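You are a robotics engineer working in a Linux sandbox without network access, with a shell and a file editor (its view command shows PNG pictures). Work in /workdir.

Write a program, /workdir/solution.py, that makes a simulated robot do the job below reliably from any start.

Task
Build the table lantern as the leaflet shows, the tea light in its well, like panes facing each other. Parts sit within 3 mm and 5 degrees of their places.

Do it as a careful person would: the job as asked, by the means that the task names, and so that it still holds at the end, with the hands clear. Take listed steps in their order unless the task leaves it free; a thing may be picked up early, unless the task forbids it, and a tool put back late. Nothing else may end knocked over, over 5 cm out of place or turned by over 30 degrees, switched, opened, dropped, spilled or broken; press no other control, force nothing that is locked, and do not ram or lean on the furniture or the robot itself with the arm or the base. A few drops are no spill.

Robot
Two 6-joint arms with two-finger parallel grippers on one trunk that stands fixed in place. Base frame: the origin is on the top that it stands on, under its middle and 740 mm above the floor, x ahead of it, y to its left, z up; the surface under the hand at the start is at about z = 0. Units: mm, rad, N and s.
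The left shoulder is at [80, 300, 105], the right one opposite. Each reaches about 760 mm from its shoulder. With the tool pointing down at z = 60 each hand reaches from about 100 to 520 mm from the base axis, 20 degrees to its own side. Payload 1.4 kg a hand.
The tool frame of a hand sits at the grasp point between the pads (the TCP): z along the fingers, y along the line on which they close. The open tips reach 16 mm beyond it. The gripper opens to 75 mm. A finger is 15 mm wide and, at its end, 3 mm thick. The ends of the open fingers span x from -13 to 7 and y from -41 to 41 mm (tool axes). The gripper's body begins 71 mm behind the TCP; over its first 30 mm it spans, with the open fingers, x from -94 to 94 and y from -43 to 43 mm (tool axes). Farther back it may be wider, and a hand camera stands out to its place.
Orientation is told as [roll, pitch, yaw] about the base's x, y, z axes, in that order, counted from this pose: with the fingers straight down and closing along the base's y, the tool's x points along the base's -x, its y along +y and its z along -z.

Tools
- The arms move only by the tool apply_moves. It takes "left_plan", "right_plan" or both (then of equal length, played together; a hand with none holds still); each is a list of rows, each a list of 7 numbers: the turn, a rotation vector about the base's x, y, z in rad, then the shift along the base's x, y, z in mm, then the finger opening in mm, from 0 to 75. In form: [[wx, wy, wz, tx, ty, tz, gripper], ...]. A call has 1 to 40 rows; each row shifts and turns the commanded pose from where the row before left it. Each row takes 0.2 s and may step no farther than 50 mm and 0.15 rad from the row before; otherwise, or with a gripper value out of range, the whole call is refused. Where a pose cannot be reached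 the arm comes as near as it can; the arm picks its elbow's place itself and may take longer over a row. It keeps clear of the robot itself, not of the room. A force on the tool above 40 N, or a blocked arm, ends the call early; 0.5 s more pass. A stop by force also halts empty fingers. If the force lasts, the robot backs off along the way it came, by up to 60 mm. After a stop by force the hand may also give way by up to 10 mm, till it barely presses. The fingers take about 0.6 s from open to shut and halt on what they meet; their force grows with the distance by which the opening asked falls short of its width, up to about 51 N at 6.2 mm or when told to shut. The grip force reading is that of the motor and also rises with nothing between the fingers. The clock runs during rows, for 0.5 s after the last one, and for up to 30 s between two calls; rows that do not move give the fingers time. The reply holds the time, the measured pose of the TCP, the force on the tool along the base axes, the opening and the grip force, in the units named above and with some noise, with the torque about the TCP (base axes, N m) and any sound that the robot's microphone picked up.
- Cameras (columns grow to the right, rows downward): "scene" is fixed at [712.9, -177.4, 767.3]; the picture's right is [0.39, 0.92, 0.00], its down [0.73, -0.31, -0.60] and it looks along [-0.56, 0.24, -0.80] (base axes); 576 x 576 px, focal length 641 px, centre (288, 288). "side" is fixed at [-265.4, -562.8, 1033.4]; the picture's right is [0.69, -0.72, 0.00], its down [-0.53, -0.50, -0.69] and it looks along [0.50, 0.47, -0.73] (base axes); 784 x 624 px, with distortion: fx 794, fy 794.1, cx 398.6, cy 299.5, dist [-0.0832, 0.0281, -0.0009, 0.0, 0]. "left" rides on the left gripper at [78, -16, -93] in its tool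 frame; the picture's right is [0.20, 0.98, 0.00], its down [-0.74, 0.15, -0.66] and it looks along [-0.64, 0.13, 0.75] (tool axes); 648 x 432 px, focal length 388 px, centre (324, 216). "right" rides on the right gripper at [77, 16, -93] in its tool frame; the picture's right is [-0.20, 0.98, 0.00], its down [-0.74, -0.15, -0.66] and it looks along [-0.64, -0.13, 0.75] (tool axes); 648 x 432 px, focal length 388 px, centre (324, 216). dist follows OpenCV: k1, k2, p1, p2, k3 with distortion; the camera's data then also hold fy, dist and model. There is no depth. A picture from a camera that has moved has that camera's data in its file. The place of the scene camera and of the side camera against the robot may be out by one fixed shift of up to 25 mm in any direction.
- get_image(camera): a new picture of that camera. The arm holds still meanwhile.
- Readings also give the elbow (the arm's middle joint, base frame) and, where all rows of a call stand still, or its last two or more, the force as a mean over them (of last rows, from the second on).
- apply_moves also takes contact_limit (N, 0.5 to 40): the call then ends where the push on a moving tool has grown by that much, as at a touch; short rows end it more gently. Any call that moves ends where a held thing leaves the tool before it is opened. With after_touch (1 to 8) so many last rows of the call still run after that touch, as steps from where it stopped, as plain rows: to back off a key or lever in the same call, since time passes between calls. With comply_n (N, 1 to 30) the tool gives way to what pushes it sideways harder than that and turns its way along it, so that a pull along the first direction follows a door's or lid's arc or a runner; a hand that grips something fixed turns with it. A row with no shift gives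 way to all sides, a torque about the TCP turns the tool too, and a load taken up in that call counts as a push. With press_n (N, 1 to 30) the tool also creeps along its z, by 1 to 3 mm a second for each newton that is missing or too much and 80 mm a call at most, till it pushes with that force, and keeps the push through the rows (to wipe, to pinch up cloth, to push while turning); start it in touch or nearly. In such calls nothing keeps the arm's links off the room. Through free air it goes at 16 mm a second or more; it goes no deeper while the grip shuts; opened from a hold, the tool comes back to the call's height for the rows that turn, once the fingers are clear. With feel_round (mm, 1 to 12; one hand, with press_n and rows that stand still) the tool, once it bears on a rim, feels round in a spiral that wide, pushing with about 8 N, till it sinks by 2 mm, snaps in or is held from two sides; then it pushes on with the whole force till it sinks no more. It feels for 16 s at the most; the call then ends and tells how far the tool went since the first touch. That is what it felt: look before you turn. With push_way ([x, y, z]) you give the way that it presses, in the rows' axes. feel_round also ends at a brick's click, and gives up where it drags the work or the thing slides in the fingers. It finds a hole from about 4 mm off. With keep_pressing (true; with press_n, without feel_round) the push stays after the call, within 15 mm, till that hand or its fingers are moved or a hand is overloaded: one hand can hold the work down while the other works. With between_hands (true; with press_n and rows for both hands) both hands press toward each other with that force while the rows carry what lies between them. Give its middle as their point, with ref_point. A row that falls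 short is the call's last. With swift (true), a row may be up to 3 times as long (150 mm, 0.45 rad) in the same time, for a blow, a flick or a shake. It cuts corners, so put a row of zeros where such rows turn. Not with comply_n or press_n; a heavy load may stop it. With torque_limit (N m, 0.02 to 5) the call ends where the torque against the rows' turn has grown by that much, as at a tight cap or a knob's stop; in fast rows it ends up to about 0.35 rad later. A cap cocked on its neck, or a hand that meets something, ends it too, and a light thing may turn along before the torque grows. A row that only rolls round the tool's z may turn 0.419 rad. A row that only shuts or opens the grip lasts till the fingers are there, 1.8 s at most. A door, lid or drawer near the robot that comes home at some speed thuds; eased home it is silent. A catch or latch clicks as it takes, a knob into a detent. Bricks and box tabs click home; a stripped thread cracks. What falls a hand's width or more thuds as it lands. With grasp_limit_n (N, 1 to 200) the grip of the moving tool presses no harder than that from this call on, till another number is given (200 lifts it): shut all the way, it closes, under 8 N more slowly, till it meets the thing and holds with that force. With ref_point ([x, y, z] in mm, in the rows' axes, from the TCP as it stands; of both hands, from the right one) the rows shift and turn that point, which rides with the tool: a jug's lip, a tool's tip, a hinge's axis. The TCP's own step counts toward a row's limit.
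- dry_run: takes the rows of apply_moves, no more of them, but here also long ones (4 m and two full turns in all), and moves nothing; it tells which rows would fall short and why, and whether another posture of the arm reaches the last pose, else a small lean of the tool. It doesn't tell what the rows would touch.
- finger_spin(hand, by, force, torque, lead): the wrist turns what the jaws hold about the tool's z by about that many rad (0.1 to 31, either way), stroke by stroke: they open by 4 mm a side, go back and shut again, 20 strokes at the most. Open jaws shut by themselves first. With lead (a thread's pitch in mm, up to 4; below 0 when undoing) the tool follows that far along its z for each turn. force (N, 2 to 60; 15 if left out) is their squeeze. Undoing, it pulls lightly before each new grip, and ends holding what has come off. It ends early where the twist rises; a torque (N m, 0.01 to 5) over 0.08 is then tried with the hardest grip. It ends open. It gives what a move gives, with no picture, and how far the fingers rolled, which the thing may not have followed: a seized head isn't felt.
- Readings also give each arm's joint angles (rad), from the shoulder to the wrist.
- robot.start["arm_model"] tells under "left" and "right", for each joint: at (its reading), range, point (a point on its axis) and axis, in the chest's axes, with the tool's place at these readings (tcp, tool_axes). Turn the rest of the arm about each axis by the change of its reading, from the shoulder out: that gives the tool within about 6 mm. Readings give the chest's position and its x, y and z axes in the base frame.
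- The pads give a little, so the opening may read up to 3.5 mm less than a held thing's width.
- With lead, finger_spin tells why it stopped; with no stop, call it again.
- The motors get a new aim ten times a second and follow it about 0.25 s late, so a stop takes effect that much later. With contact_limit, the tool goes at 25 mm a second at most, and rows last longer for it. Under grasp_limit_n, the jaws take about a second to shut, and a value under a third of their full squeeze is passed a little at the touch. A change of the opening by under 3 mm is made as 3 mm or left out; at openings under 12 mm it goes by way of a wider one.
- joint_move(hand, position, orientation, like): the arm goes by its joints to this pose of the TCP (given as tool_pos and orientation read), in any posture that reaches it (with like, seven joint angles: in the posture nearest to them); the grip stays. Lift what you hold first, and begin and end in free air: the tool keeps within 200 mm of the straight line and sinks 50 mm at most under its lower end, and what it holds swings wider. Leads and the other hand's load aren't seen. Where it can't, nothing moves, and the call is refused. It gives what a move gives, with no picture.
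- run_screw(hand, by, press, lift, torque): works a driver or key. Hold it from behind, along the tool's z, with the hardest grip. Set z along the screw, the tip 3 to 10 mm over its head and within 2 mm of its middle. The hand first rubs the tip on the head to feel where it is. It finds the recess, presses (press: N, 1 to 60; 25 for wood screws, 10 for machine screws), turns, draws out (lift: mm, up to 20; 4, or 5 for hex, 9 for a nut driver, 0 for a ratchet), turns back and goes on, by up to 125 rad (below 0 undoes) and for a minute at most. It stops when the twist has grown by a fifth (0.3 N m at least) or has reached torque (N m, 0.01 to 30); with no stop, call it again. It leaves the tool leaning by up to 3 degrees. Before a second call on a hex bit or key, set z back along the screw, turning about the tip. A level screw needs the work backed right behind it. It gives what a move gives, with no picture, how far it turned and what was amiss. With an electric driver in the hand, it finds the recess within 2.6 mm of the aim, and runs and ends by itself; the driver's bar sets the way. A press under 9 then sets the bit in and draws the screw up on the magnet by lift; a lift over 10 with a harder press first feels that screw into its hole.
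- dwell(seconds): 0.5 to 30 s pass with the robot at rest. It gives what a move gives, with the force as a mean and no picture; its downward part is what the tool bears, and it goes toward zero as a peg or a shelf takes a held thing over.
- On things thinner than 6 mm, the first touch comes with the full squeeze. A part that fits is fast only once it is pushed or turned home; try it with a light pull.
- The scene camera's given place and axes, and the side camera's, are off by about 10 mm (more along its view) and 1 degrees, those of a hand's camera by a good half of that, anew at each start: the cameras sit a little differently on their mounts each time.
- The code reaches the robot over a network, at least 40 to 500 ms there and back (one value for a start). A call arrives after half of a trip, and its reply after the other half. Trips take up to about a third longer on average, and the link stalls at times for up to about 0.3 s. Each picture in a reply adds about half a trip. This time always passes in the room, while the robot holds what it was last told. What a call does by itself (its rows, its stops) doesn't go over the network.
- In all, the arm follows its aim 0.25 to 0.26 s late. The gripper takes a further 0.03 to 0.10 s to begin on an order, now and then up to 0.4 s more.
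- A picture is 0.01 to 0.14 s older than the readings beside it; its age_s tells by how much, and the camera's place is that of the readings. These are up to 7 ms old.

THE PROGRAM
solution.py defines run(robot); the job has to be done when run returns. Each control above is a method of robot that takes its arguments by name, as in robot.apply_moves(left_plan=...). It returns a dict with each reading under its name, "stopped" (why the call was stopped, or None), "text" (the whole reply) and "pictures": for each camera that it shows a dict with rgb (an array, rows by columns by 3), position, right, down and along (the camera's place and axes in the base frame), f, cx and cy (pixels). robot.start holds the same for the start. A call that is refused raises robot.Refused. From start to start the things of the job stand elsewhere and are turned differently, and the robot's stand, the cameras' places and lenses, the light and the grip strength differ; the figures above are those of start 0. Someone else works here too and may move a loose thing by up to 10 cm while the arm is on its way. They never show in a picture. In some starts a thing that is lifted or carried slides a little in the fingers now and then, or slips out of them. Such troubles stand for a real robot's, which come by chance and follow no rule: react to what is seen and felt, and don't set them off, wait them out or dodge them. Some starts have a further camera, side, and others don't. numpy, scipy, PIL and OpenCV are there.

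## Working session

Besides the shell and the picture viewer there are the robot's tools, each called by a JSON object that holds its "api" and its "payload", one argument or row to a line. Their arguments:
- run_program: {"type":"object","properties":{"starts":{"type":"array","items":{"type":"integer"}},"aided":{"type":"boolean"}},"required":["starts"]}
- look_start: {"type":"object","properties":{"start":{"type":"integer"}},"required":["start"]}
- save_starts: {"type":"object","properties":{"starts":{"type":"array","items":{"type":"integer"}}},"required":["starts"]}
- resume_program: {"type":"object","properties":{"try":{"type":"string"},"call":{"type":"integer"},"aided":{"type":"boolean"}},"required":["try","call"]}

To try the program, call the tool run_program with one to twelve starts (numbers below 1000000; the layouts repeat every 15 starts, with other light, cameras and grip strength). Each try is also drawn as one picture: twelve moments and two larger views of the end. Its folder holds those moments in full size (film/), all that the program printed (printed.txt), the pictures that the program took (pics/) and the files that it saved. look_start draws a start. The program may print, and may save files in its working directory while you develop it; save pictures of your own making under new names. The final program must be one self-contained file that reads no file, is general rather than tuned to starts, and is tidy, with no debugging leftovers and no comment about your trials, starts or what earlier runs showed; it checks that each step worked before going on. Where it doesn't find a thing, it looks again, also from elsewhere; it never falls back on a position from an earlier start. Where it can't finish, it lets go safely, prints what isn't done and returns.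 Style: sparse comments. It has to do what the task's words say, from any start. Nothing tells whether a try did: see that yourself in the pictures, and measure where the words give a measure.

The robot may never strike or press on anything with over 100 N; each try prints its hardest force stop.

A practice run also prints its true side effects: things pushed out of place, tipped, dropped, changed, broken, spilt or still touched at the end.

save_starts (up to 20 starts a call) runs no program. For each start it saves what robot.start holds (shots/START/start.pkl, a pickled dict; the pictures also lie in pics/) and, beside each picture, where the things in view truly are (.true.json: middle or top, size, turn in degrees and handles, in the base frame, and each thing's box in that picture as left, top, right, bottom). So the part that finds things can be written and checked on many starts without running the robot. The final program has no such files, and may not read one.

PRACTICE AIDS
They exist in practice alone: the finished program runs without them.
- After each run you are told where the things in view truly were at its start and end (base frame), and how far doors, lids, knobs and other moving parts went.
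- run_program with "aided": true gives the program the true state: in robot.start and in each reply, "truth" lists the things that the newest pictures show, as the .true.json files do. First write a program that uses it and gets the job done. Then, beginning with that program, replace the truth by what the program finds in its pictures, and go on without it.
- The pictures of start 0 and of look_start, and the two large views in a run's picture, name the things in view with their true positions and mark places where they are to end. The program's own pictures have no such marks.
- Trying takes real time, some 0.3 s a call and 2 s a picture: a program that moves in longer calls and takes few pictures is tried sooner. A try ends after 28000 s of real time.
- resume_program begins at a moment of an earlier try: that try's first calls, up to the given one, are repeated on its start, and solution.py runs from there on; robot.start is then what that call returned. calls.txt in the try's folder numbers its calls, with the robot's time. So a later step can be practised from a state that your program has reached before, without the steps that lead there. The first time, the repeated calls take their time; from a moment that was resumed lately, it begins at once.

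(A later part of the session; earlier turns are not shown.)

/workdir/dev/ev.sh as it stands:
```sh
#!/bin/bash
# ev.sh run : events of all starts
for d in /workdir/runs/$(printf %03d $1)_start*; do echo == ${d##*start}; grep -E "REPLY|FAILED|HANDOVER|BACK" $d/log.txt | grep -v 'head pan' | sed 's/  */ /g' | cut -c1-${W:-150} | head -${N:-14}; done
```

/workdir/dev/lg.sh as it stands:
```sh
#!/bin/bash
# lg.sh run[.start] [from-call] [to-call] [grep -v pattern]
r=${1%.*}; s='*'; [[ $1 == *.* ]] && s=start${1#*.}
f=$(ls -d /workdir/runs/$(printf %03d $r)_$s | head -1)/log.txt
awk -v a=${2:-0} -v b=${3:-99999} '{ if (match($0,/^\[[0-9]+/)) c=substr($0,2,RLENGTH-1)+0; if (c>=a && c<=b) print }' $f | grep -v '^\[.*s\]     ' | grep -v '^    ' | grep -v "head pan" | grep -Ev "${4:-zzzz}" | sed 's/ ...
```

{"api": "run_program", "payload": {
  "starts": [66,67,68,69,70,71,72,73,76,77,80,91]
}}

```text
start 66: the program ran to its end; ended at 867 s after 529 calls; force stops 0; side effects: none; picture: runs/037_start66/film.png
truly, at the start (base frame, mm): lantern base middle [314.0, -5.0, 10.0], turned -99.0 degrees; grooved post middle [384.0, 247.0, 77.0], turned -80.0 degrees; grooved post middle [395.0, 184.0, 77.0], turned -80.0 degrees; grooved post middle [458.0, 196.0, 77.0], turned -80.0 degrees; grooved post middle [447.0, 259.0, 77.0], turned -80.0 degrees; star pane middle [406.0, -146.0, 64.0], turned 1.0 degrees; heart pane middle [407.0, -192.0, 64.0], turned 1.0 degrees; star pane middle [408.0, -238.0, 64.0], turned 1.0 degrees; heart pane middle [409.0, -282.0, 64.0], turned 1.0 degrees; battery tea light middle [157.0, 48.0, 19.0], turned -89.0 degrees; top frame middle [244.0, 182.0, 8.0], turned -110.0 degrees; lantern roof middle [198.0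, -206.0, 28.0], turned -70.0 degrees; pane holder middle [408.0, -212.0, 12.0], turned -89.0 degrees; post holder middle [421.0, 221.0, 11.0], turned -80.0 degrees; leaflet middle [590.0, -95.0, 133.0], turned -92.0 degrees
truly, at the end (base frame, mm): lantern base middle [315.0, -5.0, 10.0], turned -99.0 degrees; grooved post middle [357.0, -65.0, 75.0], turned -99.0 degrees; grooved post middle [374.0, 38.0, 75.0], turned -99.0 degrees; grooved post middle [272.0, 55.0, 75.0], turned 171.0 degrees; grooved post middle [254.0, -48.0, 75.0], turned 171.0 degrees; star pane middle [306.0, -57.0, 74.0], turned -9.0 degrees; heart pane middle [264.0, 3.0, 74.0], turned 80.0 degrees; star pane middle [322.0, 46.0, 74.0], turned -10.0 degrees; heart pane middle [366.0, -14.0, 74.0], turned 80.0 degrees; battery tea light middle [315.0, -4.0, 34.0], turned -108.0 degrees; top frame middle [314.0, -5.0, 138.0], turned -9.0 degrees; lantern roof middle [315.0, -6.0, 166.0], turned -9.0 degrees; post holder middle [421.0, 221.0, 11.0], turned -80.0 degrees; pane holder middle [408.0, -212.0, 12.0], turned -89.0 degrees; leaflet middle [590.0, -95.0, 133.0], turned -92.0 degrees
Setback: something isn't where it was.
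The lantern is built.
rt 1301

start 67: the program ran to its end; ended at 783 s after 553 calls; force stops 0; side effects: none; picture: runs/037_start67/film.png
truly, at the start (base frame, mm): lantern base middle [351.0, 23.0, 10.0], turned -70.0 degrees; grooved post middle [349.0, 261.0, 77.0], turned -86.0 degrees; grooved post middle [353.0, 197.0, 77.0], turned -86.0 degrees; grooved post middle [417.0, 202.0, 77.0], turned -86.0 degrees; grooved post middle [412.0, 266.0, 77.0], turned -86.0 degrees; star pane middle [385.0, -143.0, 64.0], turned 4.0 degrees; heart pane middle [389.0, -188.0, 64.0], turned 5.0 degrees; star pane middle [392.0, -232.0, 64.0], turned 5.0 degrees; heart pane middle [396.0, -281.0, 64.0], turned 4.0 degrees; battery tea light middle [210.0, -96.0, 19.0], turned -86.0 degrees; top frame middle [212.0, 224.0, 8.0], turned -103.0 degrees; lantern roof middle [210.0, -202.0, 28.0], turned -83.0 degrees; pane holder middle [391.0, -210.0, 12.0], turned -86.0 degrees; post holder middle [383.0, 231.0, 11.0], turned -86.0 degrees; leaflet middle [600.0, 74.0, 133.0], turned -93.0 degrees
truly, at the end (base frame, mm): lantern base middle [351.0, 23.0, 10.0], turned -70.0 degrees; grooved post middle [418.0, -9.0, 75.0], turned -159.0 degrees; grooved post middle [320.0, -44.0, 75.0], turned -160.0 degrees; grooved post middle [285.0, 54.0, 75.0], turned -160.0 degrees; grooved post middle [382.0, 89.0, 75.0], turned -160.0 degrees; heart pane middle [368.0, -27.0, 74.0], turned 20.0 degrees; star pane middle [400.0, 41.0, 74.0], turned 110.0 degrees; heart pane middle [333.0, 72.0, 74.0], turned 20.0 degrees; battery tea light middle [352.0, 23.0, 34.0], turned 2.0 degrees; top frame middle [351.0, 23.0, 138.0], turned -70.0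 degrees; lantern roof middle [350.0, 23.0, 166.0], turned -70.0 degrees; post holder middle [383.0, 232.0, 11.0], turned -86.0 degrees; pane holder middle [390.0, -210.0, 12.0], turned -86.0 degrees
The lantern is built.
rt 1208

start 68: the program ran to its end; ended at 978 s after 609 calls; force stops 0; side effects: none; picture: runs/037_start68/film.png
truly, at the start (base frame, mm): lantern base middle [356.0, -6.0, 10.0], turned -102.0 degrees; grooved post middle [350.0, 223.0, 77.0], turned -98.0 degrees; grooved post middle [341.0, 159.0, 77.0], turned -98.0 degrees; grooved post middle [404.0, 150.0, 77.0], turned -98.0 degrees; grooved post middle [413.0, 214.0, 77.0], turned -98.0 degrees; star pane middle [369.0, -149.0, 64.0], turned -2.0 degrees; heart pane middle [367.0, -194.0, 64.0], turned -2.0 degrees; star pane middle [365.0, -239.0, 64.0], turned -2.0 degrees; heart pane middle [363.0, -284.0, 64.0], turned -2.0 degrees; battery tea light middle [176.0, -10.0, 19.0], turned -68.0 degrees; top frame middle [141.0, 132.0, 8.0], turned -113.0 degrees; lantern roof middle [157.0, -147.0, 28.0], turned -92.0 degrees; pane holder middle [366.0, -217.0, 12.0], turned -92.0 degrees; post holder middle [377.0, 186.0, 11.0], turned -98.0 degrees; leaflet middle [582.0, 29.0, 133.0], turned -83.0 degrees
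truly, at the end (base frame, mm): lantern base middle [356.0, -5.0, 10.0], turned -101.0 degrees; grooved post middle [397.0, -67.0, 75.0], turned -101.0 degrees; grooved post middle [418.0, 35.0, 75.0], turned -12.0 degrees; grooved post middle [316.0, 56.0, 75.0], turned -102.0 degrees; grooved post middle [295.0, -46.0, 75.0], turned -102.0 degrees; star pane middle [306.0, 5.0, 74.0], turned 79.0 degrees; heart pane middle [346.0, -57.0, 74.0], turned -11.0 degrees; star pane middle [407.0, -16.0, 74.0], turned 78.0 degrees; heart pane middle [367.0, 45.0, 74.0], turned -11.0 degrees; battery tea light middle [357.0, -5.0, 34.0], turned -70.0 degrees; top frame middle [356.0, -6.0, 138.0], turned 169.0 degrees; lantern roof middle [356.0, -6.0, 166.0], turned -12.0 degrees; pane holder middle [366.0, -217.0, 12.0], turned -92.0 degrees; post holder middle [377.0, 187.0, 11.0], turned -98.0 degrees
Setback: the heart pane isn't seated.
The lantern is built.
rt 1449

start 69: the program ran to its end; ended at 714 s after 566 calls; force stops 0; side effects: none; picture: runs/037_start69/film.png
truly, at the start (base frame, mm): lantern base middle [345.0, 1.0, 10.0], turned -84.0 degrees; grooved post middle [413.0, 200.0, 77.0], turned -59.0 degrees; grooved post middle [446.0, 145.0, 77.0], turned -59.0 degrees; grooved post middle [501.0, 178.0, 77.0], turned -59.0 degrees; grooved post middle [468.0, 233.0, 77.0], turned -59.0 degrees; star pane middle [445.0, -142.0, 64.0], turned 7.0 degrees; heart pane middle [450.0, -187.0, 64.0], turned 7.0 degrees; star pane middle [456.0, -232.0, 64.0], turned 7.0 degrees; heart pane middle [462.0, -280.0, 64.0], turned 7.0 degrees; battery tea light middle [296.0, -112.0, 19.0], turned -75.0 degrees; top frame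 middle [287.0, 163.0, 8.0], turned -90.0 degrees; lantern roof middle [148.0, -137.0, 28.0], turned -124.0 degrees; pane holder middle [453.0, -209.0, 12.0], turned -83.0 degrees; post holder middle [457.0, 189.0, 11.0], turned -59.0 degrees; leaflet middle [660.0, -17.0, 133.0], turned -91.0 degrees
truly, at the end (base frame, mm): lantern base middle [345.0, 0.0, 10.0], turned -84.0 degrees; grooved post middle [402.0, -46.0, 75.0], turned -174.0 degrees; grooved post middle [392.0, 58.0, 75.0], turned -174.0 degrees; grooved post middle [288.0, 47.0, 75.0], turned -84.0 degrees; grooved post middle [299.0, -56.0, 75.0], turned -84.0 degrees; star pane middle [350.0, -51.0, 74.0], turned 6.0 degrees; heart pane middle [294.0, -4.0, 74.0], turned 96.0 degrees; star pane middle [340.0, 53.0, 74.0], turned 6.0 degrees; heart pane middle [397.0, 7.0, 74.0], turned 96.0 degrees; battery tea light middle [346.0, 1.0, 34.0], turned -41.0 degrees; top frame middle [346.0, 1.0, 138.0], turned -84.0 degrees; lantern roof middle [346.0, 0.0, 166.0], turned -85.0 degrees; pane holder middle [452.0, -209.0, 12.0], turned -83.0 degrees; post holder middle [457.0, 189.0, 11.0], turned -59.0 degrees
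The lantern is built.
rt 1137

start 70: the program ran to its end; ended at 787 s after 564 calls; force stops 0; side effects: none; picture: runs/037_start70/film.png
truly, at the start (base frame, mm): lantern base middle [338.0, 5.0, 10.0], turned -93.0 degrees; grooved post middle [339.0, 240.0, 77.0], turned -79.0 degrees; grooved post middle [350.0, 177.0, 77.0], turned -79.0 degrees; grooved post middle [413.0, 189.0, 77.0], turned -79.0 degrees; grooved post middle [402.0, 252.0, 77.0], turned -79.0 degrees; star pane middle [394.0, -117.0, 64.0], turned 7.0 degrees; heart pane middle [399.0, -161.0, 64.0], turned 7.0 degrees; star pane middle [404.0, -206.0, 64.0], turned 7.0 degrees; heart pane middle [410.0, -251.0, 64.0], turned 7.0 degrees; battery tea light middle [170.0, -52.0, 19.0], turned -99.0 degrees; top frame middle [149.0, 126.0, 8.0], turned -70.0 degrees; lantern roof middle [226.0, -232.0, 28.0], turned -128.0 degrees; post holder middle [376.0, 215.0, 11.0], turned -79.0 degrees; pane holder middle [402.0, -184.0, 12.0], turned -83.0 degrees; leaflet middle [607.0, -16.0, 133.0], turned -90.0 degrees
truly, at the end (base frame, mm): lantern base middle [338.0, 4.0, 10.0], turned -93.0 degrees; grooved post middle [387.0, -50.0, 75.0], turned -93.0 degrees; grooved post middle [393.0, 54.0, 75.0], turned -94.0 degrees; grooved post middle [289.0, 60.0, 75.0], turned 177.0 degrees; grooved post middle [283.0, -44.0, 75.0], turned 177.0 degrees; star pane middle [286.0, 8.0, 74.0], turned 86.0 degrees; heart pane middle [334.0, -47.0, 74.0], turned -3.0 degrees; star pane middle [389.0, 1.0, 74.0], turned 87.0 degrees; heart pane middle [341.0, 57.0, 74.0], turned -3.0 degrees; battery tea light middle [338.0, 4.0, 34.0], turned -77.0 degrees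; top frame middle [338.0, 5.0, 138.0], turned -93.0 degrees; lantern roof middle [338.0, 5.0, 166.0], turned 177.0 degrees; post holder middle [376.0, 215.0, 11.0], turned -80.0 degrees; pane holder middle [402.0, -184.0, 12.0], turned -83.0 degrees
The lantern is built.
rt 1249

start 71: the program ran to its end; ended at 757 s after 538 calls; force stops 0; side effects: none; picture: runs/037_start71/film.png
truly, at the start (base frame, mm): lantern base middle [366.0, 49.0, 10.0], turned -89.0 degrees; grooved post middle [415.0, 234.0, 77.0], turned -78.0 degrees; grooved post middle [428.0, 172.0, 77.0], turned -78.0 degrees; grooved post middle [490.0, 185.0, 77.0], turned -78.0 degrees; grooved post middle [477.0, 247.0, 77.0], turned -78.0 degrees; star pane middle [456.0, -101.0, 64.0], turned -13.0 degrees; heart pane middle [446.0, -145.0, 64.0], turned -13.0 degrees; star pane middle [437.0, -188.0, 64.0], turned -13.0 degrees; heart pane middle [427.0, -232.0, 64.0], turned -13.0 degrees; battery tea light middle [195.0, -4.0, 19.0], turned -83.0 degrees; top frame middle [188.0, 162.0, 8.0], turned -81.0 degrees; lantern roof middle [176.0, -106.0, 28.0], turned -89.0 degrees; post holder middle [452.0, 209.0, 11.0], turned -78.0 degrees; pane holder middle [441.0, -166.0, 12.0], turned -103.0 degrees; leaflet middle [661.0, 75.0, 133.0], turned -88.0 degrees
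truly, at the end (base frame, mm): lantern base middle [366.0, 49.0, 10.0], turned -89.0 degrees; grooved post middle [419.0, -2.0, 75.0], turned -90.0 degrees; grooved post middle [417.0, 102.0, 75.0], turned -89.0 degrees; grooved post middle [313.0, 100.0, 75.0], turned -178.0 degrees; grooved post middle [315.0, -4.0, 75.0], turned -177.0 degrees; star pane middle [314.0, 48.0, 74.0], turned 91.0 degrees; heart pane middle [366.0, -3.0, 74.0], turned 1.0 degrees; star pane middle [418.0, 50.0, 74.0], turned -89.0 degrees; heart pane middle [364.0, 100.0, 74.0], turned 1.0 degrees; battery tea light middle [365.0, 48.0, 34.0], turned -100.0 degrees; top frame middle [366.0, 48.0, 138.0], turned 1.0 degrees; lantern roof middle [365.0, 48.0, 166.0], turned 1.0 degrees; post holder middle [452.0, 209.0, 11.0], turned -78.0 degrees; pane holder middle [441.0, -166.0, 12.0], turned -103.0 degrees
The lantern is built.
rt 1192

start 72: the program ran to its end; ended at 730 s after 562 calls; force stops 0; side effects: none; picture: runs/037_start72/film.png
truly, at the start (base frame, mm): lantern base middle [338.0, 6.0, 10.0], turned -94.0 degrees; grooved post middle [341.0, 211.0, 77.0], turned -54.0 degrees; grooved post middle [378.0, 159.0, 77.0], turned -54.0 degrees; grooved post middle [430.0, 196.0, 77.0], turned -54.0 degrees; grooved post middle [392.0, 248.0, 77.0], turned -54.0 degrees; star pane middle [376.0, -114.0, 64.0], turned 4.0 degrees; heart pane middle [379.0, -159.0, 64.0], turned 4.0 degrees; star pane middle [382.0, -204.0, 64.0], turned 4.0 degrees; heart pane middle [385.0, -249.0, 64.0], turned 4.0 degrees; battery tea light middle [163.0, 11.0, 19.0], turned -89.0 degrees; top frame middle [198.0, 220.0, 8.0], turned -100.0 degrees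; lantern roof middle [202.0, -155.0, 28.0], turned -107.0 degrees; pane holder middle [381.0, -182.0, 12.0], turned -86.0 degrees; post holder middle [385.0, 204.0, 11.0], turned -54.0 degrees; leaflet middle [594.0, 48.0, 133.0], turned -92.0 degrees
truly, at the end (base frame, mm): lantern base middle [338.0, 6.0, 10.0], turned -94.0 degrees; grooved post middle [386.0, -50.0, 75.0], turned -94.0 degrees; grooved post middle [282.0, -43.0, 75.0], turned -94.0 degrees; grooved post middle [290.0, 62.0, 75.0], turned -94.0 degrees; grooved post middle [394.0, 54.0, 75.0], turned -4.0 degrees; star pane middle [334.0, -46.0, 74.0], turned -4.0 degrees; heart pane middle [286.0, 10.0, 74.0], turned 86.0 degrees; heart pane middle [390.0, 3.0, 74.0], turned 86.0 degrees; battery tea light middle [338.0, 6.0, 34.0], turned -79.0 degrees; top frame middle [338.0, 6.0, 138.0], turned 86.0 degrees; lantern roof middle [337.0, 7.0, 166.0], turned -94.0 degrees; post holder middle [385.0, 204.0, 11.0], turned -54.0 degrees; pane holder middle [381.0, -182.0, 12.0], turned -86.0 degrees
Setback: something isn't where it was.
The lantern is built.
rt 1135

start 73: the program ran to its end; ended at 875 s after 586 calls; force stops 0; side effects: none; picture: runs/037_start73/film.png
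truly, at the start (base frame, mm): lantern base middle [327.0, 38.0, 10.0], turned -85.0 degrees; grooved post middle [360.0, 227.0, 77.0], turned -87.0 degrees; grooved post middle [363.0, 163.0, 77.0], turned -87.0 degrees; grooved post middle [427.0, 166.0, 77.0], turned -87.0 degrees; grooved post middle [424.0, 230.0, 77.0], turned -87.0 degrees; star pane middle [393.0, -106.0, 64.0], turned -9.0 degrees; heart pane middle [386.0, -150.0, 64.0], turned -9.0 degrees; star pane middle [379.0, -195.0, 64.0], turned -9.0 degrees; heart pane middle [372.0, -239.0, 64.0], turned -9.0 degrees; battery tea light middle [168.0, 39.0, 19.0], turned -94.0 degrees; top frame middle [232.0, 208.0, 8.0], turned -94.0 degrees; lantern roof middle [173.0, -148.0, 28.0], turned -116.0 degrees; post holder middle [393.0, 197.0, 11.0], turned -87.0 degrees; pane holder middle [382.0, -173.0, 12.0], turned -99.0 degrees; leaflet middle [587.0, 51.0, 133.0], turned -89.0 degrees
truly, at the end (base frame, mm): lantern base middle [327.0, 38.0, 10.0], turned -85.0 degrees; grooved post middle [384.0, -9.0, 75.0], turned -175.0 degrees; grooved post middle [280.0, -18.0, 75.0], turned -174.0 degrees; grooved post middle [271.0, 86.0, 75.0], turned -175.0 degrees; grooved post middle [374.0, 95.0, 75.0], turned -175.0 degrees; star pane middle [275.0, 35.0, 74.0], turned 95.0 degrees; heart pane middle [333.0, -13.0, 74.0], turned 5.0 degrees; star pane middle [379.0, 44.0, 74.0], turned -85.0 degrees; battery tea light middle [328.0, 39.0, 34.0], turned 84.0 degrees; top frame middle [327.0, 38.0, 138.0], turned 95.0 degrees; lantern roof middle [327.0, 39.0, 166.0], turned -85.0 degrees; post holder middle [393.0, 197.0, 11.0], turned -87.0 degrees; pane holder middle [382.0, -173.0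, 12.0], turned -99.0 degrees
Setback: something isn't where it was.
The lantern is built.
rt 1335

start 76: the program ran to its end; ended at 916 s after 568 calls; force stops 0; side effects: none; picture: runs/037_start76/film.png
truly, at the start (base frame, mm): lantern base middle [319.0, 12.0, 10.0], turned -120.0 degrees; grooved post middle [368.0, 243.0, 77.0], turned -96.0 degrees; grooved post middle [362.0, 180.0, 77.0], turned -96.0 degrees; grooved post middle [425.0, 173.0, 77.0], turned -96.0 degrees; grooved post middle [432.0, 237.0, 77.0], turned -96.0 degrees; star pane middle [407.0, -182.0, 64.0], turned 0.0 degrees; heart pane middle [407.0, -227.0, 64.0], turned 0.0 degrees; star pane middle [407.0, -274.0, 64.0], turned 0.0 degrees; heart pane middle [408.0, -316.0, 64.0], turned 0.0 degrees; battery tea light middle [177.0, -3.0, 19.0], turned -111.0 degrees; top frame middle [105.0, 122.0, 8.0], turned -95.0 degrees; lantern roof middle [128.0, -120.0, 28.0], turned -83.0 degrees; pane holder middle [407.0, -250.0, 12.0], turned -90.0 degrees; post holder middle [397.0, 208.0, 11.0], turned -96.0 degrees; leaflet middle [605.0, 2.0, 133.0], turned -92.0 degrees
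truly, at the end (base frame, mm): lantern base middle [319.0, 12.0, 10.0], turned -120.0 degrees; grooved post middle [337.0, -59.0, 75.0], turned -119.0 degrees; grooved post middle [390.0, 31.0, 75.0], turned -119.0 degrees; grooved post middle [299.0, 83.0, 75.0], turned -120.0 degrees; grooved post middle [247.0, -7.0, 75.0], turned -120.0 degrees; star pane middle [273.0, 38.0, 74.0], turned 60.0 degrees; heart pane middle [292.0, -33.0, 74.0], turned 150.0 degrees; star pane middle [363.0, -14.0, 74.0], turned 60.0 degrees; heart pane middle [344.0, 57.0, 74.0], turned 150.0 degrees; battery tea light middle [319.0, 13.0, 34.0], turned 157.0 degrees; top frame middle [318.0, 12.0, 138.0], turned -120.0 degrees; lantern roof middle [317.0, 11.0, 166.0], turned -30.0 degrees; pane holder middle [407.0, -250.0, 12.0], turned -90.0 degrees; post holder middle [397.0, 208.0, 11.0], turned -96.0 degrees
The lantern is built.
rt 1359

start 77: the program ran to its end; ended at 690 s after 513 calls; force stops 0; side effects: none; picture: runs/037_start77/film.png
truly, at the start (base frame, mm): lantern base middle [332.0, 10.0, 10.0], turned -68.0 degrees; grooved post middle [364.0, 260.0, 77.0], turned -88.0 degrees; grooved post middle [366.0, 196.0, 77.0], turned -88.0 degrees; grooved post middle [430.0, 198.0, 77.0], turned -88.0 degrees; grooved post middle [428.0, 262.0, 77.0], turned -88.0 degrees; star pane middle [413.0, -167.0, 64.0], turned -9.0 degrees; heart pane middle [406.0, -211.0, 64.0], turned -9.0 degrees; star pane middle [398.0, -256.0, 64.0], turned -9.0 degrees; heart pane middle [391.0, -300.0, 64.0], turned -9.0 degrees; battery tea light middle [199.0, -18.0, 19.0], turned -90.0 degrees; top frame middle [106.0, 122.0, 8.0], turned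 -96.0 degrees; lantern roof middle [188.0, -180.0, 28.0], turned -60.0 degrees; post holder middle [397.0, 229.0, 11.0], turned -88.0 degrees; pane holder middle [402.0, -234.0, 12.0], turned -99.0 degrees; leaflet middle [607.0, -17.0, 133.0], turned -93.0 degrees
truly, at the end (base frame, mm): lantern base middle [332.0, 10.0, 10.0], turned -68.0 degrees; grooved post middle [399.0, -19.0, 75.0], turned -158.0 degrees; grooved post middle [303.0, -58.0, 75.0], turned -158.0 degrees; grooved post middle [264.0, 39.0, 75.0], turned -158.0 degrees; grooved post middle [361.0, 78.0, 75.0], turned -160.0 degrees; star pane middle [351.0, -38.0, 74.0], turned 22.0 degrees; heart pane middle [284.0, -9.0, 74.0], turned 112.0 degrees; star pane middle [312.0, 59.0, 74.0], turned 22.0 degrees; heart pane middle [380.0, 29.0, 74.0], turned 112.0 degrees; battery tea light middle [332.0, 10.0, 34.0], turned -23.0 degrees; top frame middle [331.0, 10.0, 138.0], turned -158.0 degrees; lantern roof middle [331.0, 10.0, 166.0], turned -68.0 degrees; pane holder middle [402.0, -234.0, 12.0], turned -99.0 degrees; post holder middle [397.0, 229.0, 11.0], turned -88.0 degrees
The lantern is built.
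rt 1095

start 80: the program ran to its end; ended at 1122 s after 690 calls; force stops 0; side effects: none; picture: runs/037_start80/film.png
truly, at the start (base frame, mm): lantern base middle [306.0, -4.0, 10.0], turned -73.0 degrees; grooved post middle [334.0, 226.0, 77.0], turned -84.0 degrees; grooved post middle [341.0, 162.0, 77.0], turned -84.0 degrees; grooved post middle [405.0, 169.0, 77.0], turned -84.0 degrees; grooved post middle [398.0, 233.0, 77.0], turned -84.0 degrees; star pane middle [385.0, -159.0, 64.0], turned -1.0 degrees; heart pane middle [385.0, -204.0, 64.0], turned -1.0 degrees; star pane middle [384.0, -245.0, 64.0], turned 0.0 degrees; heart pane middle [384.0, -294.0, 64.0], turned 0.0 degrees; battery tea light middle [241.0, -133.0, 19.0], turned -125.0 degrees; top frame middle [187.0, 173.0, 8.0], turned -91.0 degrees; lantern roof middle [125.0, -138.0, 28.0], turned -97.0 degrees; pane holder middle [384.0, -226.0, 12.0], turned -90.0 degrees; post holder middle [370.0, 197.0, 11.0], turned -84.0 degrees; leaflet middle [582.0, -13.0, 133.0], turned -87.0 degrees
truly, at the end (base frame, mm): lantern base middle [306.0, -4.0, 10.0], turned -73.0 degrees; grooved post middle [371.0, -38.0, 75.0], turned -163.0 degrees; grooved post middle [272.0, -69.0, 75.0], turned -163.0 degrees; grooved post middle [241.0, 30.0, 75.0], turned -163.0 degrees; grooved post middle [340.0, 61.0, 75.0], turned -162.0 degrees; star pane middle [256.0, -20.0, 74.0], turned 107.0 degrees; heart pane middle [322.0, -54.0, 74.0], turned 17.0 degrees; star pane middle [356.0, 11.0, 74.0], turned 107.0 degrees; heart pane middle [290.0, 45.0, 74.0], turned 17.0 degrees; battery tea light middle [306.0, -5.0, 34.0], turned -147.0 degrees;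 top frame middle [306.0, -4.0, 138.0], turned -73.0 degrees; lantern roof middle [305.0, -4.0, 166.0], turned -72.0 degrees; pane holder middle [384.0, -226.0, 12.0], turned -90.0 degrees; post holder middle [370.0, 197.0, 11.0], turned -84.0 degrees
The lantern is built.
rt 1756

start 91: the program ran to its end; ended at 801 s after 577 calls; force stops 0; side effects: none; picture: runs/037_start91/film.png
truly, at the start (base frame, mm): lantern base middle [319.0, 12.0, 10.0], turned -120.0 degrees; grooved post middle [368.0, 243.0, 77.0], turned -96.0 degrees; grooved post middle [362.0, 180.0, 77.0], turned -96.0 degrees; grooved post middle [425.0, 173.0, 77.0], turned -96.0 degrees; grooved post middle [432.0, 237.0, 77.0], turned -96.0 degrees; star pane middle [407.0, -182.0, 64.0], turned 0.0 degrees; heart pane middle [407.0, -227.0, 64.0], turned 0.0 degrees; star pane middle [407.0, -274.0, 64.0], turned 0.0 degrees; heart pane middle [408.0, -316.0, 64.0], turned 0.0 degrees; battery tea light middle [177.0, -3.0, 19.0], turned -111.0 degrees; top frame middle [105.0, 122.0, 8.0], turned -95.0 degrees; lantern roof middle [128.0, -120.0, 28.0], turned -83.0 degrees; pane holder middle [407.0, -250.0, 12.0], turned -90.0 degrees; post holder middle [397.0, 208.0, 11.0], turned -96.0 degrees; leaflet middle [605.0, 2.0, 133.0], turned -92.0 degrees
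truly, at the end (base frame, mm): lantern base middle [318.0, 12.0, 10.0], turned -120.0 degrees; grooved post middle [337.0, -59.0, 75.0], turned -120.0 degrees; grooved post middle [389.0, 31.0, 75.0], turned -120.0 degrees; grooved post middle [299.0, 83.0, 75.0], turned -120.0 degrees; grooved post middle [247.0, -7.0, 75.0], turned -120.0 degrees; star pane middle [273.0, 38.0, 74.0], turned 59.0 degrees; heart pane middle [292.0, -34.0, 74.0], turned 150.0 degrees; star pane middle [363.0, -14.0, 74.0], turned 60.0 degrees; heart pane middle [344.0, 56.0, 74.0], turned 150.0 degrees; battery tea light middle [319.0, 12.0, 34.0], turned -166.0 degrees; top frame middle [319.0, 12.0, 138.0], turned -120.0 degrees; lantern roof middle [319.0, 11.0, 166.0], turned -30.0 degrees; pane holder middle [407.0, -250.0, 12.0], turned -90.0 degrees; post holder middle [397.0, 208.0, 11.0], turned -96.0 degrees
Setback: something isn't where it was.
The lantern is built.
rt 1269
```

```bash
cd /workdir/dev; ./ev.sh 37 | grep -v HANDOVER; ls -la ../runs/037_start80 | head -14; ls ../runs/037_start80/pics | wc -l; grep -E "CHOOSE|DELIVERED" ../runs/037_start80/log.txt | sed 's/  */ /g' | cut -c1-110
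```

```text
== 66
[480 783s] FAILED in fill something isn't where it was
== 67
== 68
[512 818s] FAILED in fill the heart pane isn't seated
== 69
== 70
== 71
== 72
[463 587s] FAILED in fill something isn't where it was
[466 596s] FAILED in view the left camera can't get a view
== 73
[490 722s] FAILED in fill something isn't where it was
[493 732s] FAILED in view the left camera can't get a view
== 76
== 77
== 80
== 91
[355 496s] FAILED in hand_over something isn't where it was
total 146804
drwxr-xr-x   4 agent agent      4096 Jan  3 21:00 .
drwxr-xr-x 113 agent agent      4096 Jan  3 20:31 ..
-rw-r--r--   1 agent agent     15980 Jan  1  1970 calls.txt
-rw-r--r--   1 agent agent  34038767 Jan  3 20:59 dump.zip
drwxr-xr-x   2 agent agent      4096 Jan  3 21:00 film
-rw-r--r--   1 agent agent   1168004 Jan  1  1970 film.png
-rw-r--r--   1 agent agent     89221 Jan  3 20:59 log.txt
drwxr-xr-x   2 agent agent     20480 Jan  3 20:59 pics
-rw-r--r--   1 agent agent        30 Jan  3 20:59 printed.txt
-rw-r--r--   1 agent agent     98349 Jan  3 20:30 solution.py
-rw-r--r--   1 agent agent   4147726 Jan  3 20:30 start.pkl
-rw-r--r--   1 agent agent 110700556 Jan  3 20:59 states.zip
496
[29 70s] CHOOSE tea light right pad [ 0. 0. 13.] lean 10 seat [ 0. 0. 16.] rt 0.4
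[74 142s] DELIVERED tea light [ 0. 0.2 -0.1 -0.4 0.1 0.3] 
[74 142s] CHOOSE post left pad [ 0. 0. 88.] lean 25 seat [52. 52. 9.] rt 0.1
[120 219s] DELIVERED post [-0.2 -0.1 -0.1 -0.1 0.2 -0.1] 
[120 219s] CHOOSE post left pad [ 0. 0. 88.] lean 25 seat [ 52. -52. 9.] rt 0.1
[164 292s] DELIVERED post [-0.2 0. -0.1 -0.3 0.2 0.2] 
[164 292s] CHOOSE post left pad [ 0. 0. 88.] lean 25 seat [-52. 52. 9.] rt 0.1
[206 360s] DELIVERED post [ 0. -0. -0.1 0.3 -0.3 0.1] 
[206 360s] CHOOSE post left pad [ 0. 0. 88.] lean 25 seat [-52. -52. 9.] rt 0.1
[259 444s] DELIVERED post [-0.1 -0. 0. 0.1 -0.2 0.2] 
[259 444s] CHOOSE star pane right pad [27. 0. 95.] lean 48 seat [ 0. 52. 20.] rt 1.9
[355 591s] DELIVERED star pane [-0.4 0.1 -0.2 -0.6 0. -0.3] 
[355 591s] CHOOSE star pane right pad [16. 0. 89.] lean 42 seat [ 0. -52. 20.] rt 1.6
[496 790s] DELIVERED star pane [ 0. 0. -0.2 -0.8 0.6 0. ] 
[496 790s] CHOOSE heart pane right pad [16. 0. 81.] lean 36 seat [-52. 0. 20.] rt 1.0
[544 875s] DELIVERED heart pane [-0.2 0.2 -0.3 -0.5 0.2 0.6] 
[544 875s] CHOOSE heart pane right pad [ 5. 0. 81.] lean 30 seat [52. 0. 20.] rt 2.1
[595 955s] DELIVERED heart pane [-0.4 0.5 -0.1 -0.3 -0.5 0.2] 
[595 955s] CHOOSE top frame left pad [53. -0. 11.] lean 26 seat [ 0. 0. 130.] rt 0.1
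[640 1032s] DELIVERED top frame [ 0.1 0.1 0.1 -0.2 -0.1 -0.3] 
[640 1032s] CHOOSE roof left pad [ 0. 0. 46.] lean 33 seat [ 0. 0. 138.] rt 0.1
[688 1110s] DELIVERED roof [-0.3 -0. 0.3 -0.7 -0.4 -0.9] 
```

```bash
cd /workdir/dev && ls ../runs/037_start80/film | head -20; ls ../runs/037_start80/pics | head -4; mkdir -p /tmp/pics; for d in ../runs/037_*; do mv $d/pics /tmp/pics/$(basename $d); done; N=75 W=150 ./lg.sh 37.80 376 496 'look|hold'
```

```text
00_0s.png
01_47s.png
02_87s.png
03_133s.png
04_192s.png
05_267s.png
06_371s.png
07_515s.png
08_707s.png
09_829s.png
10_971s.png
11_1122s.png
000_left.json
000_left.png
000_right.json
000_right.png
[378 643s] glide right z 236.6 err [-1.6 -1.4 0.1] [-0.3 0.2 0.1] lead [-1 -12 10 -20 5 -2] F [1.7, 0.9, 0.6] gap 2.3
[379 644s] glide right z 234.4 err [-0.2 -0.7 -2.1] [-0.2 0.3 -0.2] lead [-1 8 -1 -4 4 0] F [-0.8, -0.1, -0.6] gap 2.3
[382 648s] glide right z 234.3 err [0.7 -1.7 -2.2] [-0.3 0.2 -0.3] lead [4 8 -13 0 3 -4] F [-4.1, -2.7, -4.6] gap 2.3
[383 649s] glide right z 235.6 err [0 -0.6 -0.9] [-0.1 0.2 -0.1] lead [5 8 -13 1 0 -4] F [-2.3, -1.9, -4.1] gap 2.3
[384 650s] glide right z 229.5 err [-0.9 -1.6 -1.1] [-0.4 0.4 0.1] lead [9 -8 3 -13 6 2] F [3.0, 2.0, 2.4] gap 2.3
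[385 652s] glide right z 224.8 err [-0.8 -0.1 0.2] [-0.2 0.3 0.1] lead [7 -12 12 -19 7 3] F [3.6, 2.1, 3.5] gap 2.3
[386 653s] glide right z 222.6 err [-2 -1.3 2.8] [0.4 -0.2 -0.2] lead [1 2 3 -6 8 -2] F [3.9, 3.2, 5.5] gap 2.3
[387 654s] glide right z 222.5 err [-0.5 -1 4.9] [0.7 -0.3 -0.2] lead [1 18 7 -7 13 -5] F [-0.7, 0.0, 4.0] gap 2.3
[388 656s] glide right z 222.3 err [1.2 0.6 4.9] [1.1 -0.7 -0.2] lead [6 30 7 5 17 -7] F [-0.2, -0.4, 4.5] gap 2.3
[391 659s] glide right z 223.4 err [0.7 -0.6 -7.6] [-0.8 0.9 0 ] lead [7 13 -19 5 16 -3] F [-2.4, -1.6, -3.2] gap 2.3
[394 663s] glide right z 230.2 err [-1.1 -1.5 -0.9] [-0.6 0.2 0.1] lead [4 -8 -6 -10 7 5] F [4.3, 0.9, 1.6] gap 2.3
[395 664s] glide right z 231.8 err [-1 0 0.7] [0.1 0.1 0.2] lead [1 -8 4 -13 2 7] F [2.0, 1.8, 1.6] gap 2.3
[398 667s] glide right z 231.7 err [-0.3 -1 0.7] [0.1 0.1 -0.2] lead [2 -4 1 -8 5 4] F [3.5, 2.1, 2.7] gap 2.3
[399 668s] glide right z 230.7 err [-0.3 -1 -0.3] [0.1 0.1 -0.1] lead [5 11 -10 0 7 -3] F [-0.2, -1.5, 0.0] gap 2.3
[400 669s] glide right z 229.7 err [-0.6 -1.1 -1.3] [-0.3 0.2 -0 ] lead [5 12 -14 -2 6 -1] F [-3.4, -3.5, -4.1] gap 2.3
[401 670s] glide right z 230.3 err [-0.5 -0.5 -0.8] [-0.2 0.2 -0.1] lead [3 4 -11 -5 -3 -2] F [-0.2, -0.2, 0.2] gap 2.3
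[402 672s] glide right z 232.5 err [-0 0 1.5] [0.2 -0.1 0 ] lead [2 -5 -5 -6 -1 -3] F [4.0, 3.2, 4.4] gap 2.3
[403 673s] glide right z 228.4 err [-0.6 -0.5 0.9] [0 -0 0] lead [4 -4 3 -9 3 -1] F [2.5, 2.8, 2.6] gap 2.3
[404 674s] glide right z 222.7 err [0.1 0.2 -0.7] [-0.1 0.1 -0 ] lead [1 -9 4 -11 2 -1] F [2.4, 2.0, 1.9] gap 2.3
[405 676s] glide right z 222.2 err [-0.4 -0.5 4.4] [0.4 -0.4 -0.1] lead [-0 -2 14 -15 0 -2] F [1.7, 2.2, 3.6] gap 2.3
[406 677s] glide right z 222.4 err [-0.3 3.1 5.3] [1.5 -0.4 0.3] lead [1 14 13 5 12 -5] F [1.7, 0.7, 5.0] gap 2.3
[409 681s] glide right z 229.1 err [-0.8 -1.9 -4.2] [-0.4 0.3 -0 ] lead [3 17 -23 7 13 1] F [-2.9, -1.2, -3.3] gap 2.3
[412 684s] glide right z 230.5 err [0.4 -0.9 -2.9] [-0.7 0.5 -0.2] lead [3 10 -9 -1 10 3] F [-2.8, -2.6, -3.7] gap 2.3
[413 685s] glide right z 233.9 err [-0.5 -1.3 0.5] [-0.1 0.1 -0.1] lead [4 -3 -3 -6 -3 1] F [2.9, 1.9, 2.2] gap 2.3
[416 688s] glide right z 233.4 err [-0.3 -0.7 -0 ] [-0 -0 -0.1] lead [5 10 -7 -5 -2 -4] F [0.9, 0.0, 2.1] gap 2.3
[417 690s] glide right z 228.4 err [-1.7 -0.9 -0 ] [-0.3 0.3 -0 ] lead [-0 -6 5 -14 -5 -7] F [4.3, 3.3, 4.4] gap 2.3
[418 691s] glide right z 223.1 err [-1 -0.4 -0.3] [-0.4 0.2 0.1] lead [-0 -9 10 -19 -6 -6] F [3.0, 2.3, 2.1] gap 2.3
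[419 692s] glide right z 222.4 err [-0.6 -0.2 4.3] [0.5 -0.3 0 ] lead [-2 -3 18 -14 -3 3] F [0.1, 1.6, 1.3] gap 2.3
[420 694s] glide right z 222.2 err [1 1.8 4.8] [0.9 -0.5 -0.3] lead [-1 12 18 -0 7 -7] F [0.7, 1.4, 5.9] gap 2.3
[421 695s] glide right z 221.6 err [0.5 1.3 4.5] [1 -0.5 -0.1] lead [1 20 13 12 12 -9] F [-2.0, -1.2, 2.9] gap 2.3
[424 699s] glide right z 229.0 err [-1.3 -1.3 -6 ] [-0.9 1.1 0.3] lead [6 8 -10 -2 17 -3] F [-3.7, -2.4, -5.0] gap 2.3
[427 702s] glide right z 233.3 err [-0.5 -1.4 -1.7] [-0.6 0.3 -0.1] lead [3 -8 -11 -9 7 2] F [-0.9, -1.6, -3.3] gap 2.3
[428 703s] glide right z 236.5 err [-0.4 0 1.5] [0.3 -0.2 0.1] lead [2 -5 -8 -8 -1 -3] F [2.7, 1.5, 0.6] gap 2.3
[431 707s] glide right z 230.7 err [-0.2 0.3 -0.4] [0.1 0 -0 ] lead [1 -6 -3 -4 5 1] F [2.9, 1.8, 3.5] gap 2.3
[432 708s] glide right z 225.1 err [-1.2 -0.7 -0.6] [-0.1 0.3 0 ] lead [1 -5 -1 -7 7 -4] F [3.3, 0.9, 1.8] gap 2.3
[433 709s] glide right z 222.0 err [-0.7 0.1 1.9] [0.2 0 0.1] lead [2 -6 9 -13 10 -3] F [2.9, 2.3, 3.5] gap 2.3
[434 711s] glide right z 222.0 err [-0.5 0.1 5 ] [0.7 -0.5 0.1] lead [-0 3 16 -9 13 -2] F [2.5, 2.5, 4.8] gap 2.3
[435 712s] glide right z 221.9 err [-0.1 0.5 5.1] [0.9 -0.6 -0.1] lead [-2 17 13 4 16 -5] F [2.6, 2.6, 7.9] gap 2.3
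[438 716s] glide right z 229.8 err [-1.2 -1.5 -6.5] [-1 0.9 0.2] lead [2 11 -14 2 13 -3] F [-2.7, -1.9, -4.2] gap 2.3
[441 720s] glide right z 235.7 err [-1.1 -0.9 -0.7] [-0.3 0.4 0.2] lead [3 -9 -7 -13 0 7] F [-0.7, 1.1, -1.9] gap 2.3
[442 721s] glide right z 238.2 err [-0.5 -0.8 1.8] [0.2 -0 -0.4] lead [3 -3 2 -8 2 -0] F [2.3, 2.4, 4.3] gap 2.3
[445 724s] glide right z 235.4 err [-2.2 -2.4 -1.1] [-0.5 0.5 0.1] lead [-0 9 -7 -9 6 1] F [-4.1, -2.8, -4.4] gap 2.3
[446 725s] glide right z 235.7 err [-0.5 -0.9 -0.7] [-0.2 0.2 -0.1] lead [0 10 -9 -11 5 0] F [-1.9, -0.8, -2.3] gap 2.3
[447 726s] glide right z 236.6 err [-0.9 0.1 0.2] [0.3 0.3 0.3] lead [5 10 -11 -11 7 2] F [-0.4, -0.2, -0.2] gap 2.3
[448 727s] glide right z 237.1 err [-0 -0.2 0.6] [0.2 0.1 0.1] lead [4 6 -10 -10 11 5] F [0.4, -0.1, -0.3] gap 2.3
[449 729s] glide right z 231.8 err [0.5 -0.4 -0.2] [-0.2 0.1 -0.2] lead [5 -8 4 -13 10 3] F [2.7, 1.4, 2.5] gap 2.3
[450 730s] glide right z 226.6 err [-0.7 -0.4 -0.2] [0.1 -0.1 -0.1] lead [4 -3 -3 -5 -4 -6] F [3.2, 0.0, 1.4] gap 2.3
[451 731s] glide right z 223.7 err [-1 -0.9 2.1] [-0 -0 -0] lead [2 -3 8 -13 -3 -6] F [2.8, 1.6, 2.3] gap 2.3
[452 733s] glide right z 222.0 err [-1 -0.3 3.3] [0.4 -0.1 0.2] lead [2 2 17 -17 2 -3] F [1.1, 1.9, 4.2] gap 2.3
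[453 734s] glide right z 221.9 err [-0.4 1.1 4.9] [0.9 -0.3 0.2] lead [2 12 18 -9 13 3] F [4.2, 2.6, 7.6] gap 2.3
[454 736s] glide right z 221.6 err [-0.4 1 4.8] [1 -0.2 -0.2] lead [3 21 13 5 20 -6] F [1.6, 0.4, 6.0] gap 2.3
[457 739s] glide right z 230.5 err [0 -0.7 -5.9] [-0.7 0.8 -0 ] lead [2 13 -16 3 14 -3] F [-2.5, -0.9, -4.6] gap 2.3
[460 743s] glide right z 238.2 err [0.8 -1.2 1.8] [-0 -0 -0.4] lead [3 -5 -3 -8 10 -0] F [2.5, 0.8, 0.5] gap 2.3
[461 744s] glide right z 235.0 err [0.5 -0.8 -1.4] [-0.1 0.3 -0.3] lead [6 6 -3 -6 -1 -6] F [-3.5, -1.8, -4.5] gap 2.3
[464 747s] glide right z 230.4 err [-0.4 0.3 0.3] [0.1 0.1 0 ] lead [5 -6 3 -9 5 -5] F [-1.0, -2.4, -2.4] gap 2.3
[465 749s] glide right z 225.6 err [-0.3 0.2 0.2] [-0.1 0.1 0.1] lead [4 -9 8 -15 4 -2] F [2.2, 1.5, 1.1] gap 2.3
[466 750s] glide right z 222.1 err [0.5 -0.6 1.5] [0 0.1 -0.1] lead [2 -11 16 -17 5 3] F [0.9, 2.2, 3.6] gap 2.3
[467 752s] glide right z 222.5 err [-0.1 -1.6 5.4] [1 -0.8 -0.2] lead [4 8 6 -3 8 0] F [1.7, 0.7, 4.9] gap 2.3
[468 753s] glide right z 221.8 err [0 -0.8 4.4] [0.6 -0.4 -0.2] lead [5 18 2 2 10 -2] F [-0.8, 0.1, 2.4] gap 2.3
[471 757s] glide right z 230.8 err [-0.5 -1.3 -5.7] [-0.7 0.7 -0.1] lead [7 15 -20 5 11 -1] F [-2.7, -2.0, -2.4] gap 2.3
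[474 760s] glide right z 234.6 err [-1.6 -1.3 -1.8] [-0.6 0.4 0.1] lead [5 -8 -11 -6 9 1] F [0.9, -0.6, -3.5] gap 2.3
[475 761s] glide right z 230.2 err [-1.9 -0.8 0.5] [-0.1 0.3 0.2] lead [1 -6 3 -14 1 5] F [2.5, 2.4, 3.5] gap 2.3
[476 763s] glide right z 224.9 err [-0.1 -0.6 -0.3] [-0.3 0.2 -0.1] lead [-2 -9 6 -15 1 3] F [2.5, 2.5, 1.5] gap 2.3
[477 764s] glide right z 220.5 err [-0.4 -0.7 0.5] [0 0 -0.1] lead [-0 -6 5 -12 -3 -4] F [3.2, 3.0, 3.1] gap 2.3
[478 766s] glide right z 215.8 err [-0.2 -0.7 0.3] [0 -0 0] lead [2 -4 4 -11 -1 2] F [4.9, 2.9, 3.6] gap 2.3
[479 767s] glide right z 210.1 err [-0.4 -0.5 -0.6] [-0.1 0.1 0.1] lead [-0 -7 3 -13 1 4] F [4.4, 3.4, 3.5] gap 2.3
[480 769s] glide right z 192.6 err [0.1 -0 0.5] [0.1 -0.1 0.1] lead [2 -5 3 -9 5 5] F [2.4, 2.1, 0.9] gap 2.3
[481 771s] glide right z 174.4 err [0.3 -0.2 -0.2] [0.1 -0.1 -0 ] lead [2 -4 -1 -5 6 5] F [3.0, 2.0, 2.1] gap 2.3
[482 773s] glide right z 158.6 err [-0.2 0.2 2.1] [-0.1 0 0 ] lead [0 -8 15 -16 4 4] F [3.9, 2.5, 2.8] gap 2.3
[483 775s] glide right z 141.6 err [-0.5 0.2 1.1] [0 -0 0.1] lead [-2 -7 13 -14 -3 2] F [1.1, 1.4, 1.3] gap 2.3
[484 777s] glide right z 126.5 err [-0.3 -0.5 -0.3] [0 0 0] lead [0 8 7 -9 -0 3] F [0.8, 0.7, 1.1] gap 2.3
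[485 778s] glide right z 120.2 err [0.4 -0.1 1 ] [-0.1 0.2 -0.1] lead [1 4 16 -19 4 3] F [0.3, 0.2, 1.5] gap 2.3
[486 779s] glide right z 114.2 err [0.1 -0.4 -1 ] [0 0 -0.1] lead [3 -6 4 -5 2 1] F [2.9, 1.0, 0.7] gap 2.3
[487 781s] glide right z 111.7 err [-0.1 -0.2 1.8] [0 0 0] lead [3 8 11 -14 2 2] F [-2.1, -2.6, -0.7] gap 2.3
[488 782s] glide right z 111.6 err [-0 -0.3 1.7] [0 -0 -0.1] lead [3 11 14 -15 3 1] F [0.2, 0.5, 3.0] gap 2.3
```

```bash
cd /workdir/dev && N=45 W=170 ./lg.sh 37.68 490 535 'look'
```

```text
[490 772s] glide right z 174.1 err [-0.3 0.2 1.8] [0.2 -0.1 0.1] lead [1 -3 9 -13 1 -2] F [0.8, 2.0, 1.7] gap 2.2
[491 774s] glide right z 151.3 err [-0.6 -0.4 -4.8] [-0.1 0.1 0 ] lead [1 7 -10 6 4 3] F [2.2, 3.1, 2.5] gap 2.2
[492 776s] glide right z 134.5 err [-0.5 -0.9 1.2] [0 -0 -0] lead [1 11 3 -7 3 3] F [-1.0, -0.4, 1.3] gap 2.2
[493 777s] glide right z 124.5 err [-0.5 -0.7 1.3] [0.2 -0.2 -0.1] lead [0 16 0 -8 1 -1] F [-0.1, 0.0, 0.9] gap 2.2
[494 778s] glide right z 116.3 err [0.3 0.8 -1.9] [-0.2 0.1 0.1] lead [2 10 2 -3 -3 0] F [0.7, 2.6, 1.9] gap 2.2
[495 779s] glide right z 112.6 err [-0 -0.4 1.3] [-0.2 0.1 -0.1] lead [-1 -6 10 -14 -3 2] F [2.4, 3.9, 1.6] gap 2.2
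[496 780s] glide right z 111.8 err [-0.4 -0.1 2 ] [-0.1 0 -0 ] lead [-1 -2 17 -20 -4 -1] F [3.2, 4.1, 3.8] gap 2.2
[497 781s] glide right z 111.5 err [-0.2 0.2 1.7] [0 -0.2 0.2] lead [-2 11 10 -10 -5 1] F [1.3, 2.6, 4.4] gap 2.2
[498 782s] glide right z 111.6 err [-0.6 -0.2 1.8] [0.2 -0.4 0.2] lead [-4 21 2 6 -6 8] F [0.9, 1.8, 3.8] gap 2.2
[500 782s] hold: pad [28.2 0.1 88.6] up in tool [-48.1 -0.2]
[500 782s] INSERTED [0.6 0.9] low 0
[502 786s] fingers right 26 -> 26.2 0.1 moved [0.1 -0 0 ]
[503 788s] glide right z 142.9 err [-0.4 -0.2 -2.2] [-0.3 0.1 -0.1] lead [-4 -10 -4 -0 0 1] F [0.7, -0.5, -2.8] gap 26.2
[505 788s] DELIVERED heart pane [-13.5 0.5 -0.4 -0.7 -18.6 0.6] 
[506 796s] travel right [350 -420 240] q [-0.41 0.04 1.06 1.59 -0.02 -0.02] lead [0 0 -4 5 -5 -3] rt 4.7 dt 7.3
[507 804s] travel left [280 -38 221] q [-0.74 0.13 1.23 1.34 0.32 -1.51] lead [-1 -12 9 -7 -1 -5] rt 5.9 dt 8.1
[509 809s] travel left [351 419 241] q [0.39 0.08 1.04 1.64 0.01 -0.07] lead [5 -3 -2 5 -2 10] rt 3.3 dt 5.3
[510 816s] travel right [346 -170 229] q [0.52 -0.15 1.35 1.55 -0.09 -1.83] lead [4 -9 13 -9 3 -6] rt 4.8 dt 7.1
[511 818s] fingers right 75.0 -> 75.0 0.0 moved [-0.3 1.2 0 ]
[512 818s] FAILED in fill the heart pane isn't seated
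[512 818s] RECOVER heart pane []
[513 826s] travel right [350 -423 241] q [-0.41 0.04 1.06 1.58 -0.02 -0.02] lead [5 6 -3 5 9 12] rt 5.1 dt 7.7
[514 831s] travel left [254 -53 222] q [-0.92 0.2 1.04 1.49 0.06 -1.45] lead [1 9 -3 -4 4 -2] rt 3.6 dt 5.4
[515 831s] CHOOSE top frame right pad [-0 -53 10] lean 19 seat [0 0 130] rt 0.2
[516 837s] travel left [350 419 240] q [0.39 0.08 1.04 1.64 0.02 -0.07] lead [2 -4 -2 6 1 8] rt 3.9 dt 6.0
[517 839s] fingers right 50 -> 51.0 0.1 moved [-0.2 -0.4 0.1]
[518 845s] travel right [193 87 133] q [1.35 0.39 1.3 1.32 -0.36 -1.39] lead [5 -7 2 -2 1 -2] rt 4.5 dt 6.4
[520 848s] travel right [136 77 64] q [1.35 0.39 1.3 1.32 -0.36 -1.39] lead [3 -8 2 -4 5 -9] rt 1.8 dt 2.9
[522 851s] glide right z 37.6 err [1.4 1.1 3.7] [0.4 0.2 -0 ] lead [8 9 13 -13 10 7] F [0.8, -1.7, 1.8] gap 51.0
[524 854s] glide right z 19.2 err [0 -1.5 0.4] [0.1 -0.1 0.1] lead [9 14 -1 -5 11 11] F [1.0, -4.5, 1.5] gap 51.0
[525 855s] glide right z 17.5 err [-0.4 -2.2 -1.3] [-0.3 0.1 -0.4] lead [2 16 -10 4 -1 4] F [-2.4, -7.1, -0.3] gap 51.0
[526 856s] glide right z 18.3 err [-0.3 -1.2 -0.5] [-0.3 0.1 -0 ] lead [3 15 -11 0 3 -3] F [-1.6, -2.8, -0.4] gap 51.0
[527 857s] glide right z 20.5 err [-0.5 0.7 1.7] [0 0 0.1] lead [4 -7 -1 -10 3 -1] F [1.9, 2.9, 0.0] gap 51.0
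[528 858s] glide right z 19.1 err [0.4 1.4 0.2] [0.3 -0.1 -0 ] lead [-2 -2 2 -3 1 -1] F [0.5, 4.3, 0.2] gap 51.0
[530 861s] fingers right 0.0 -> 25.5 49.7 moved [-0.1 0 -0 ]
[531 863s] glide right z 44.4 err [-0.3 -3.9 -6.8] [-1.4 0.3 -0.1] lead [-1 -19 -10 -2 1 -3] F [-0.5, 0.3, -3.5] gap 25.5
[532 863s] hold: pad [-0.5 -52.9 10 ] up in tool [-19.2 -0.1]
[533 867s] travel right [211 45 209] q [0.88 0.32 0.97 1.5 -0.18 -0.46] lead [-3 -2 0 -9 4 3] rt 4.3 dt 4.1
[535 870s] travel right [297 1 176] q [0.88 0.31 0.97 1.5 -0.18 -0.46] lead [-6 7 -6 -4 7 2] rt 2.7 dt 2.9
```

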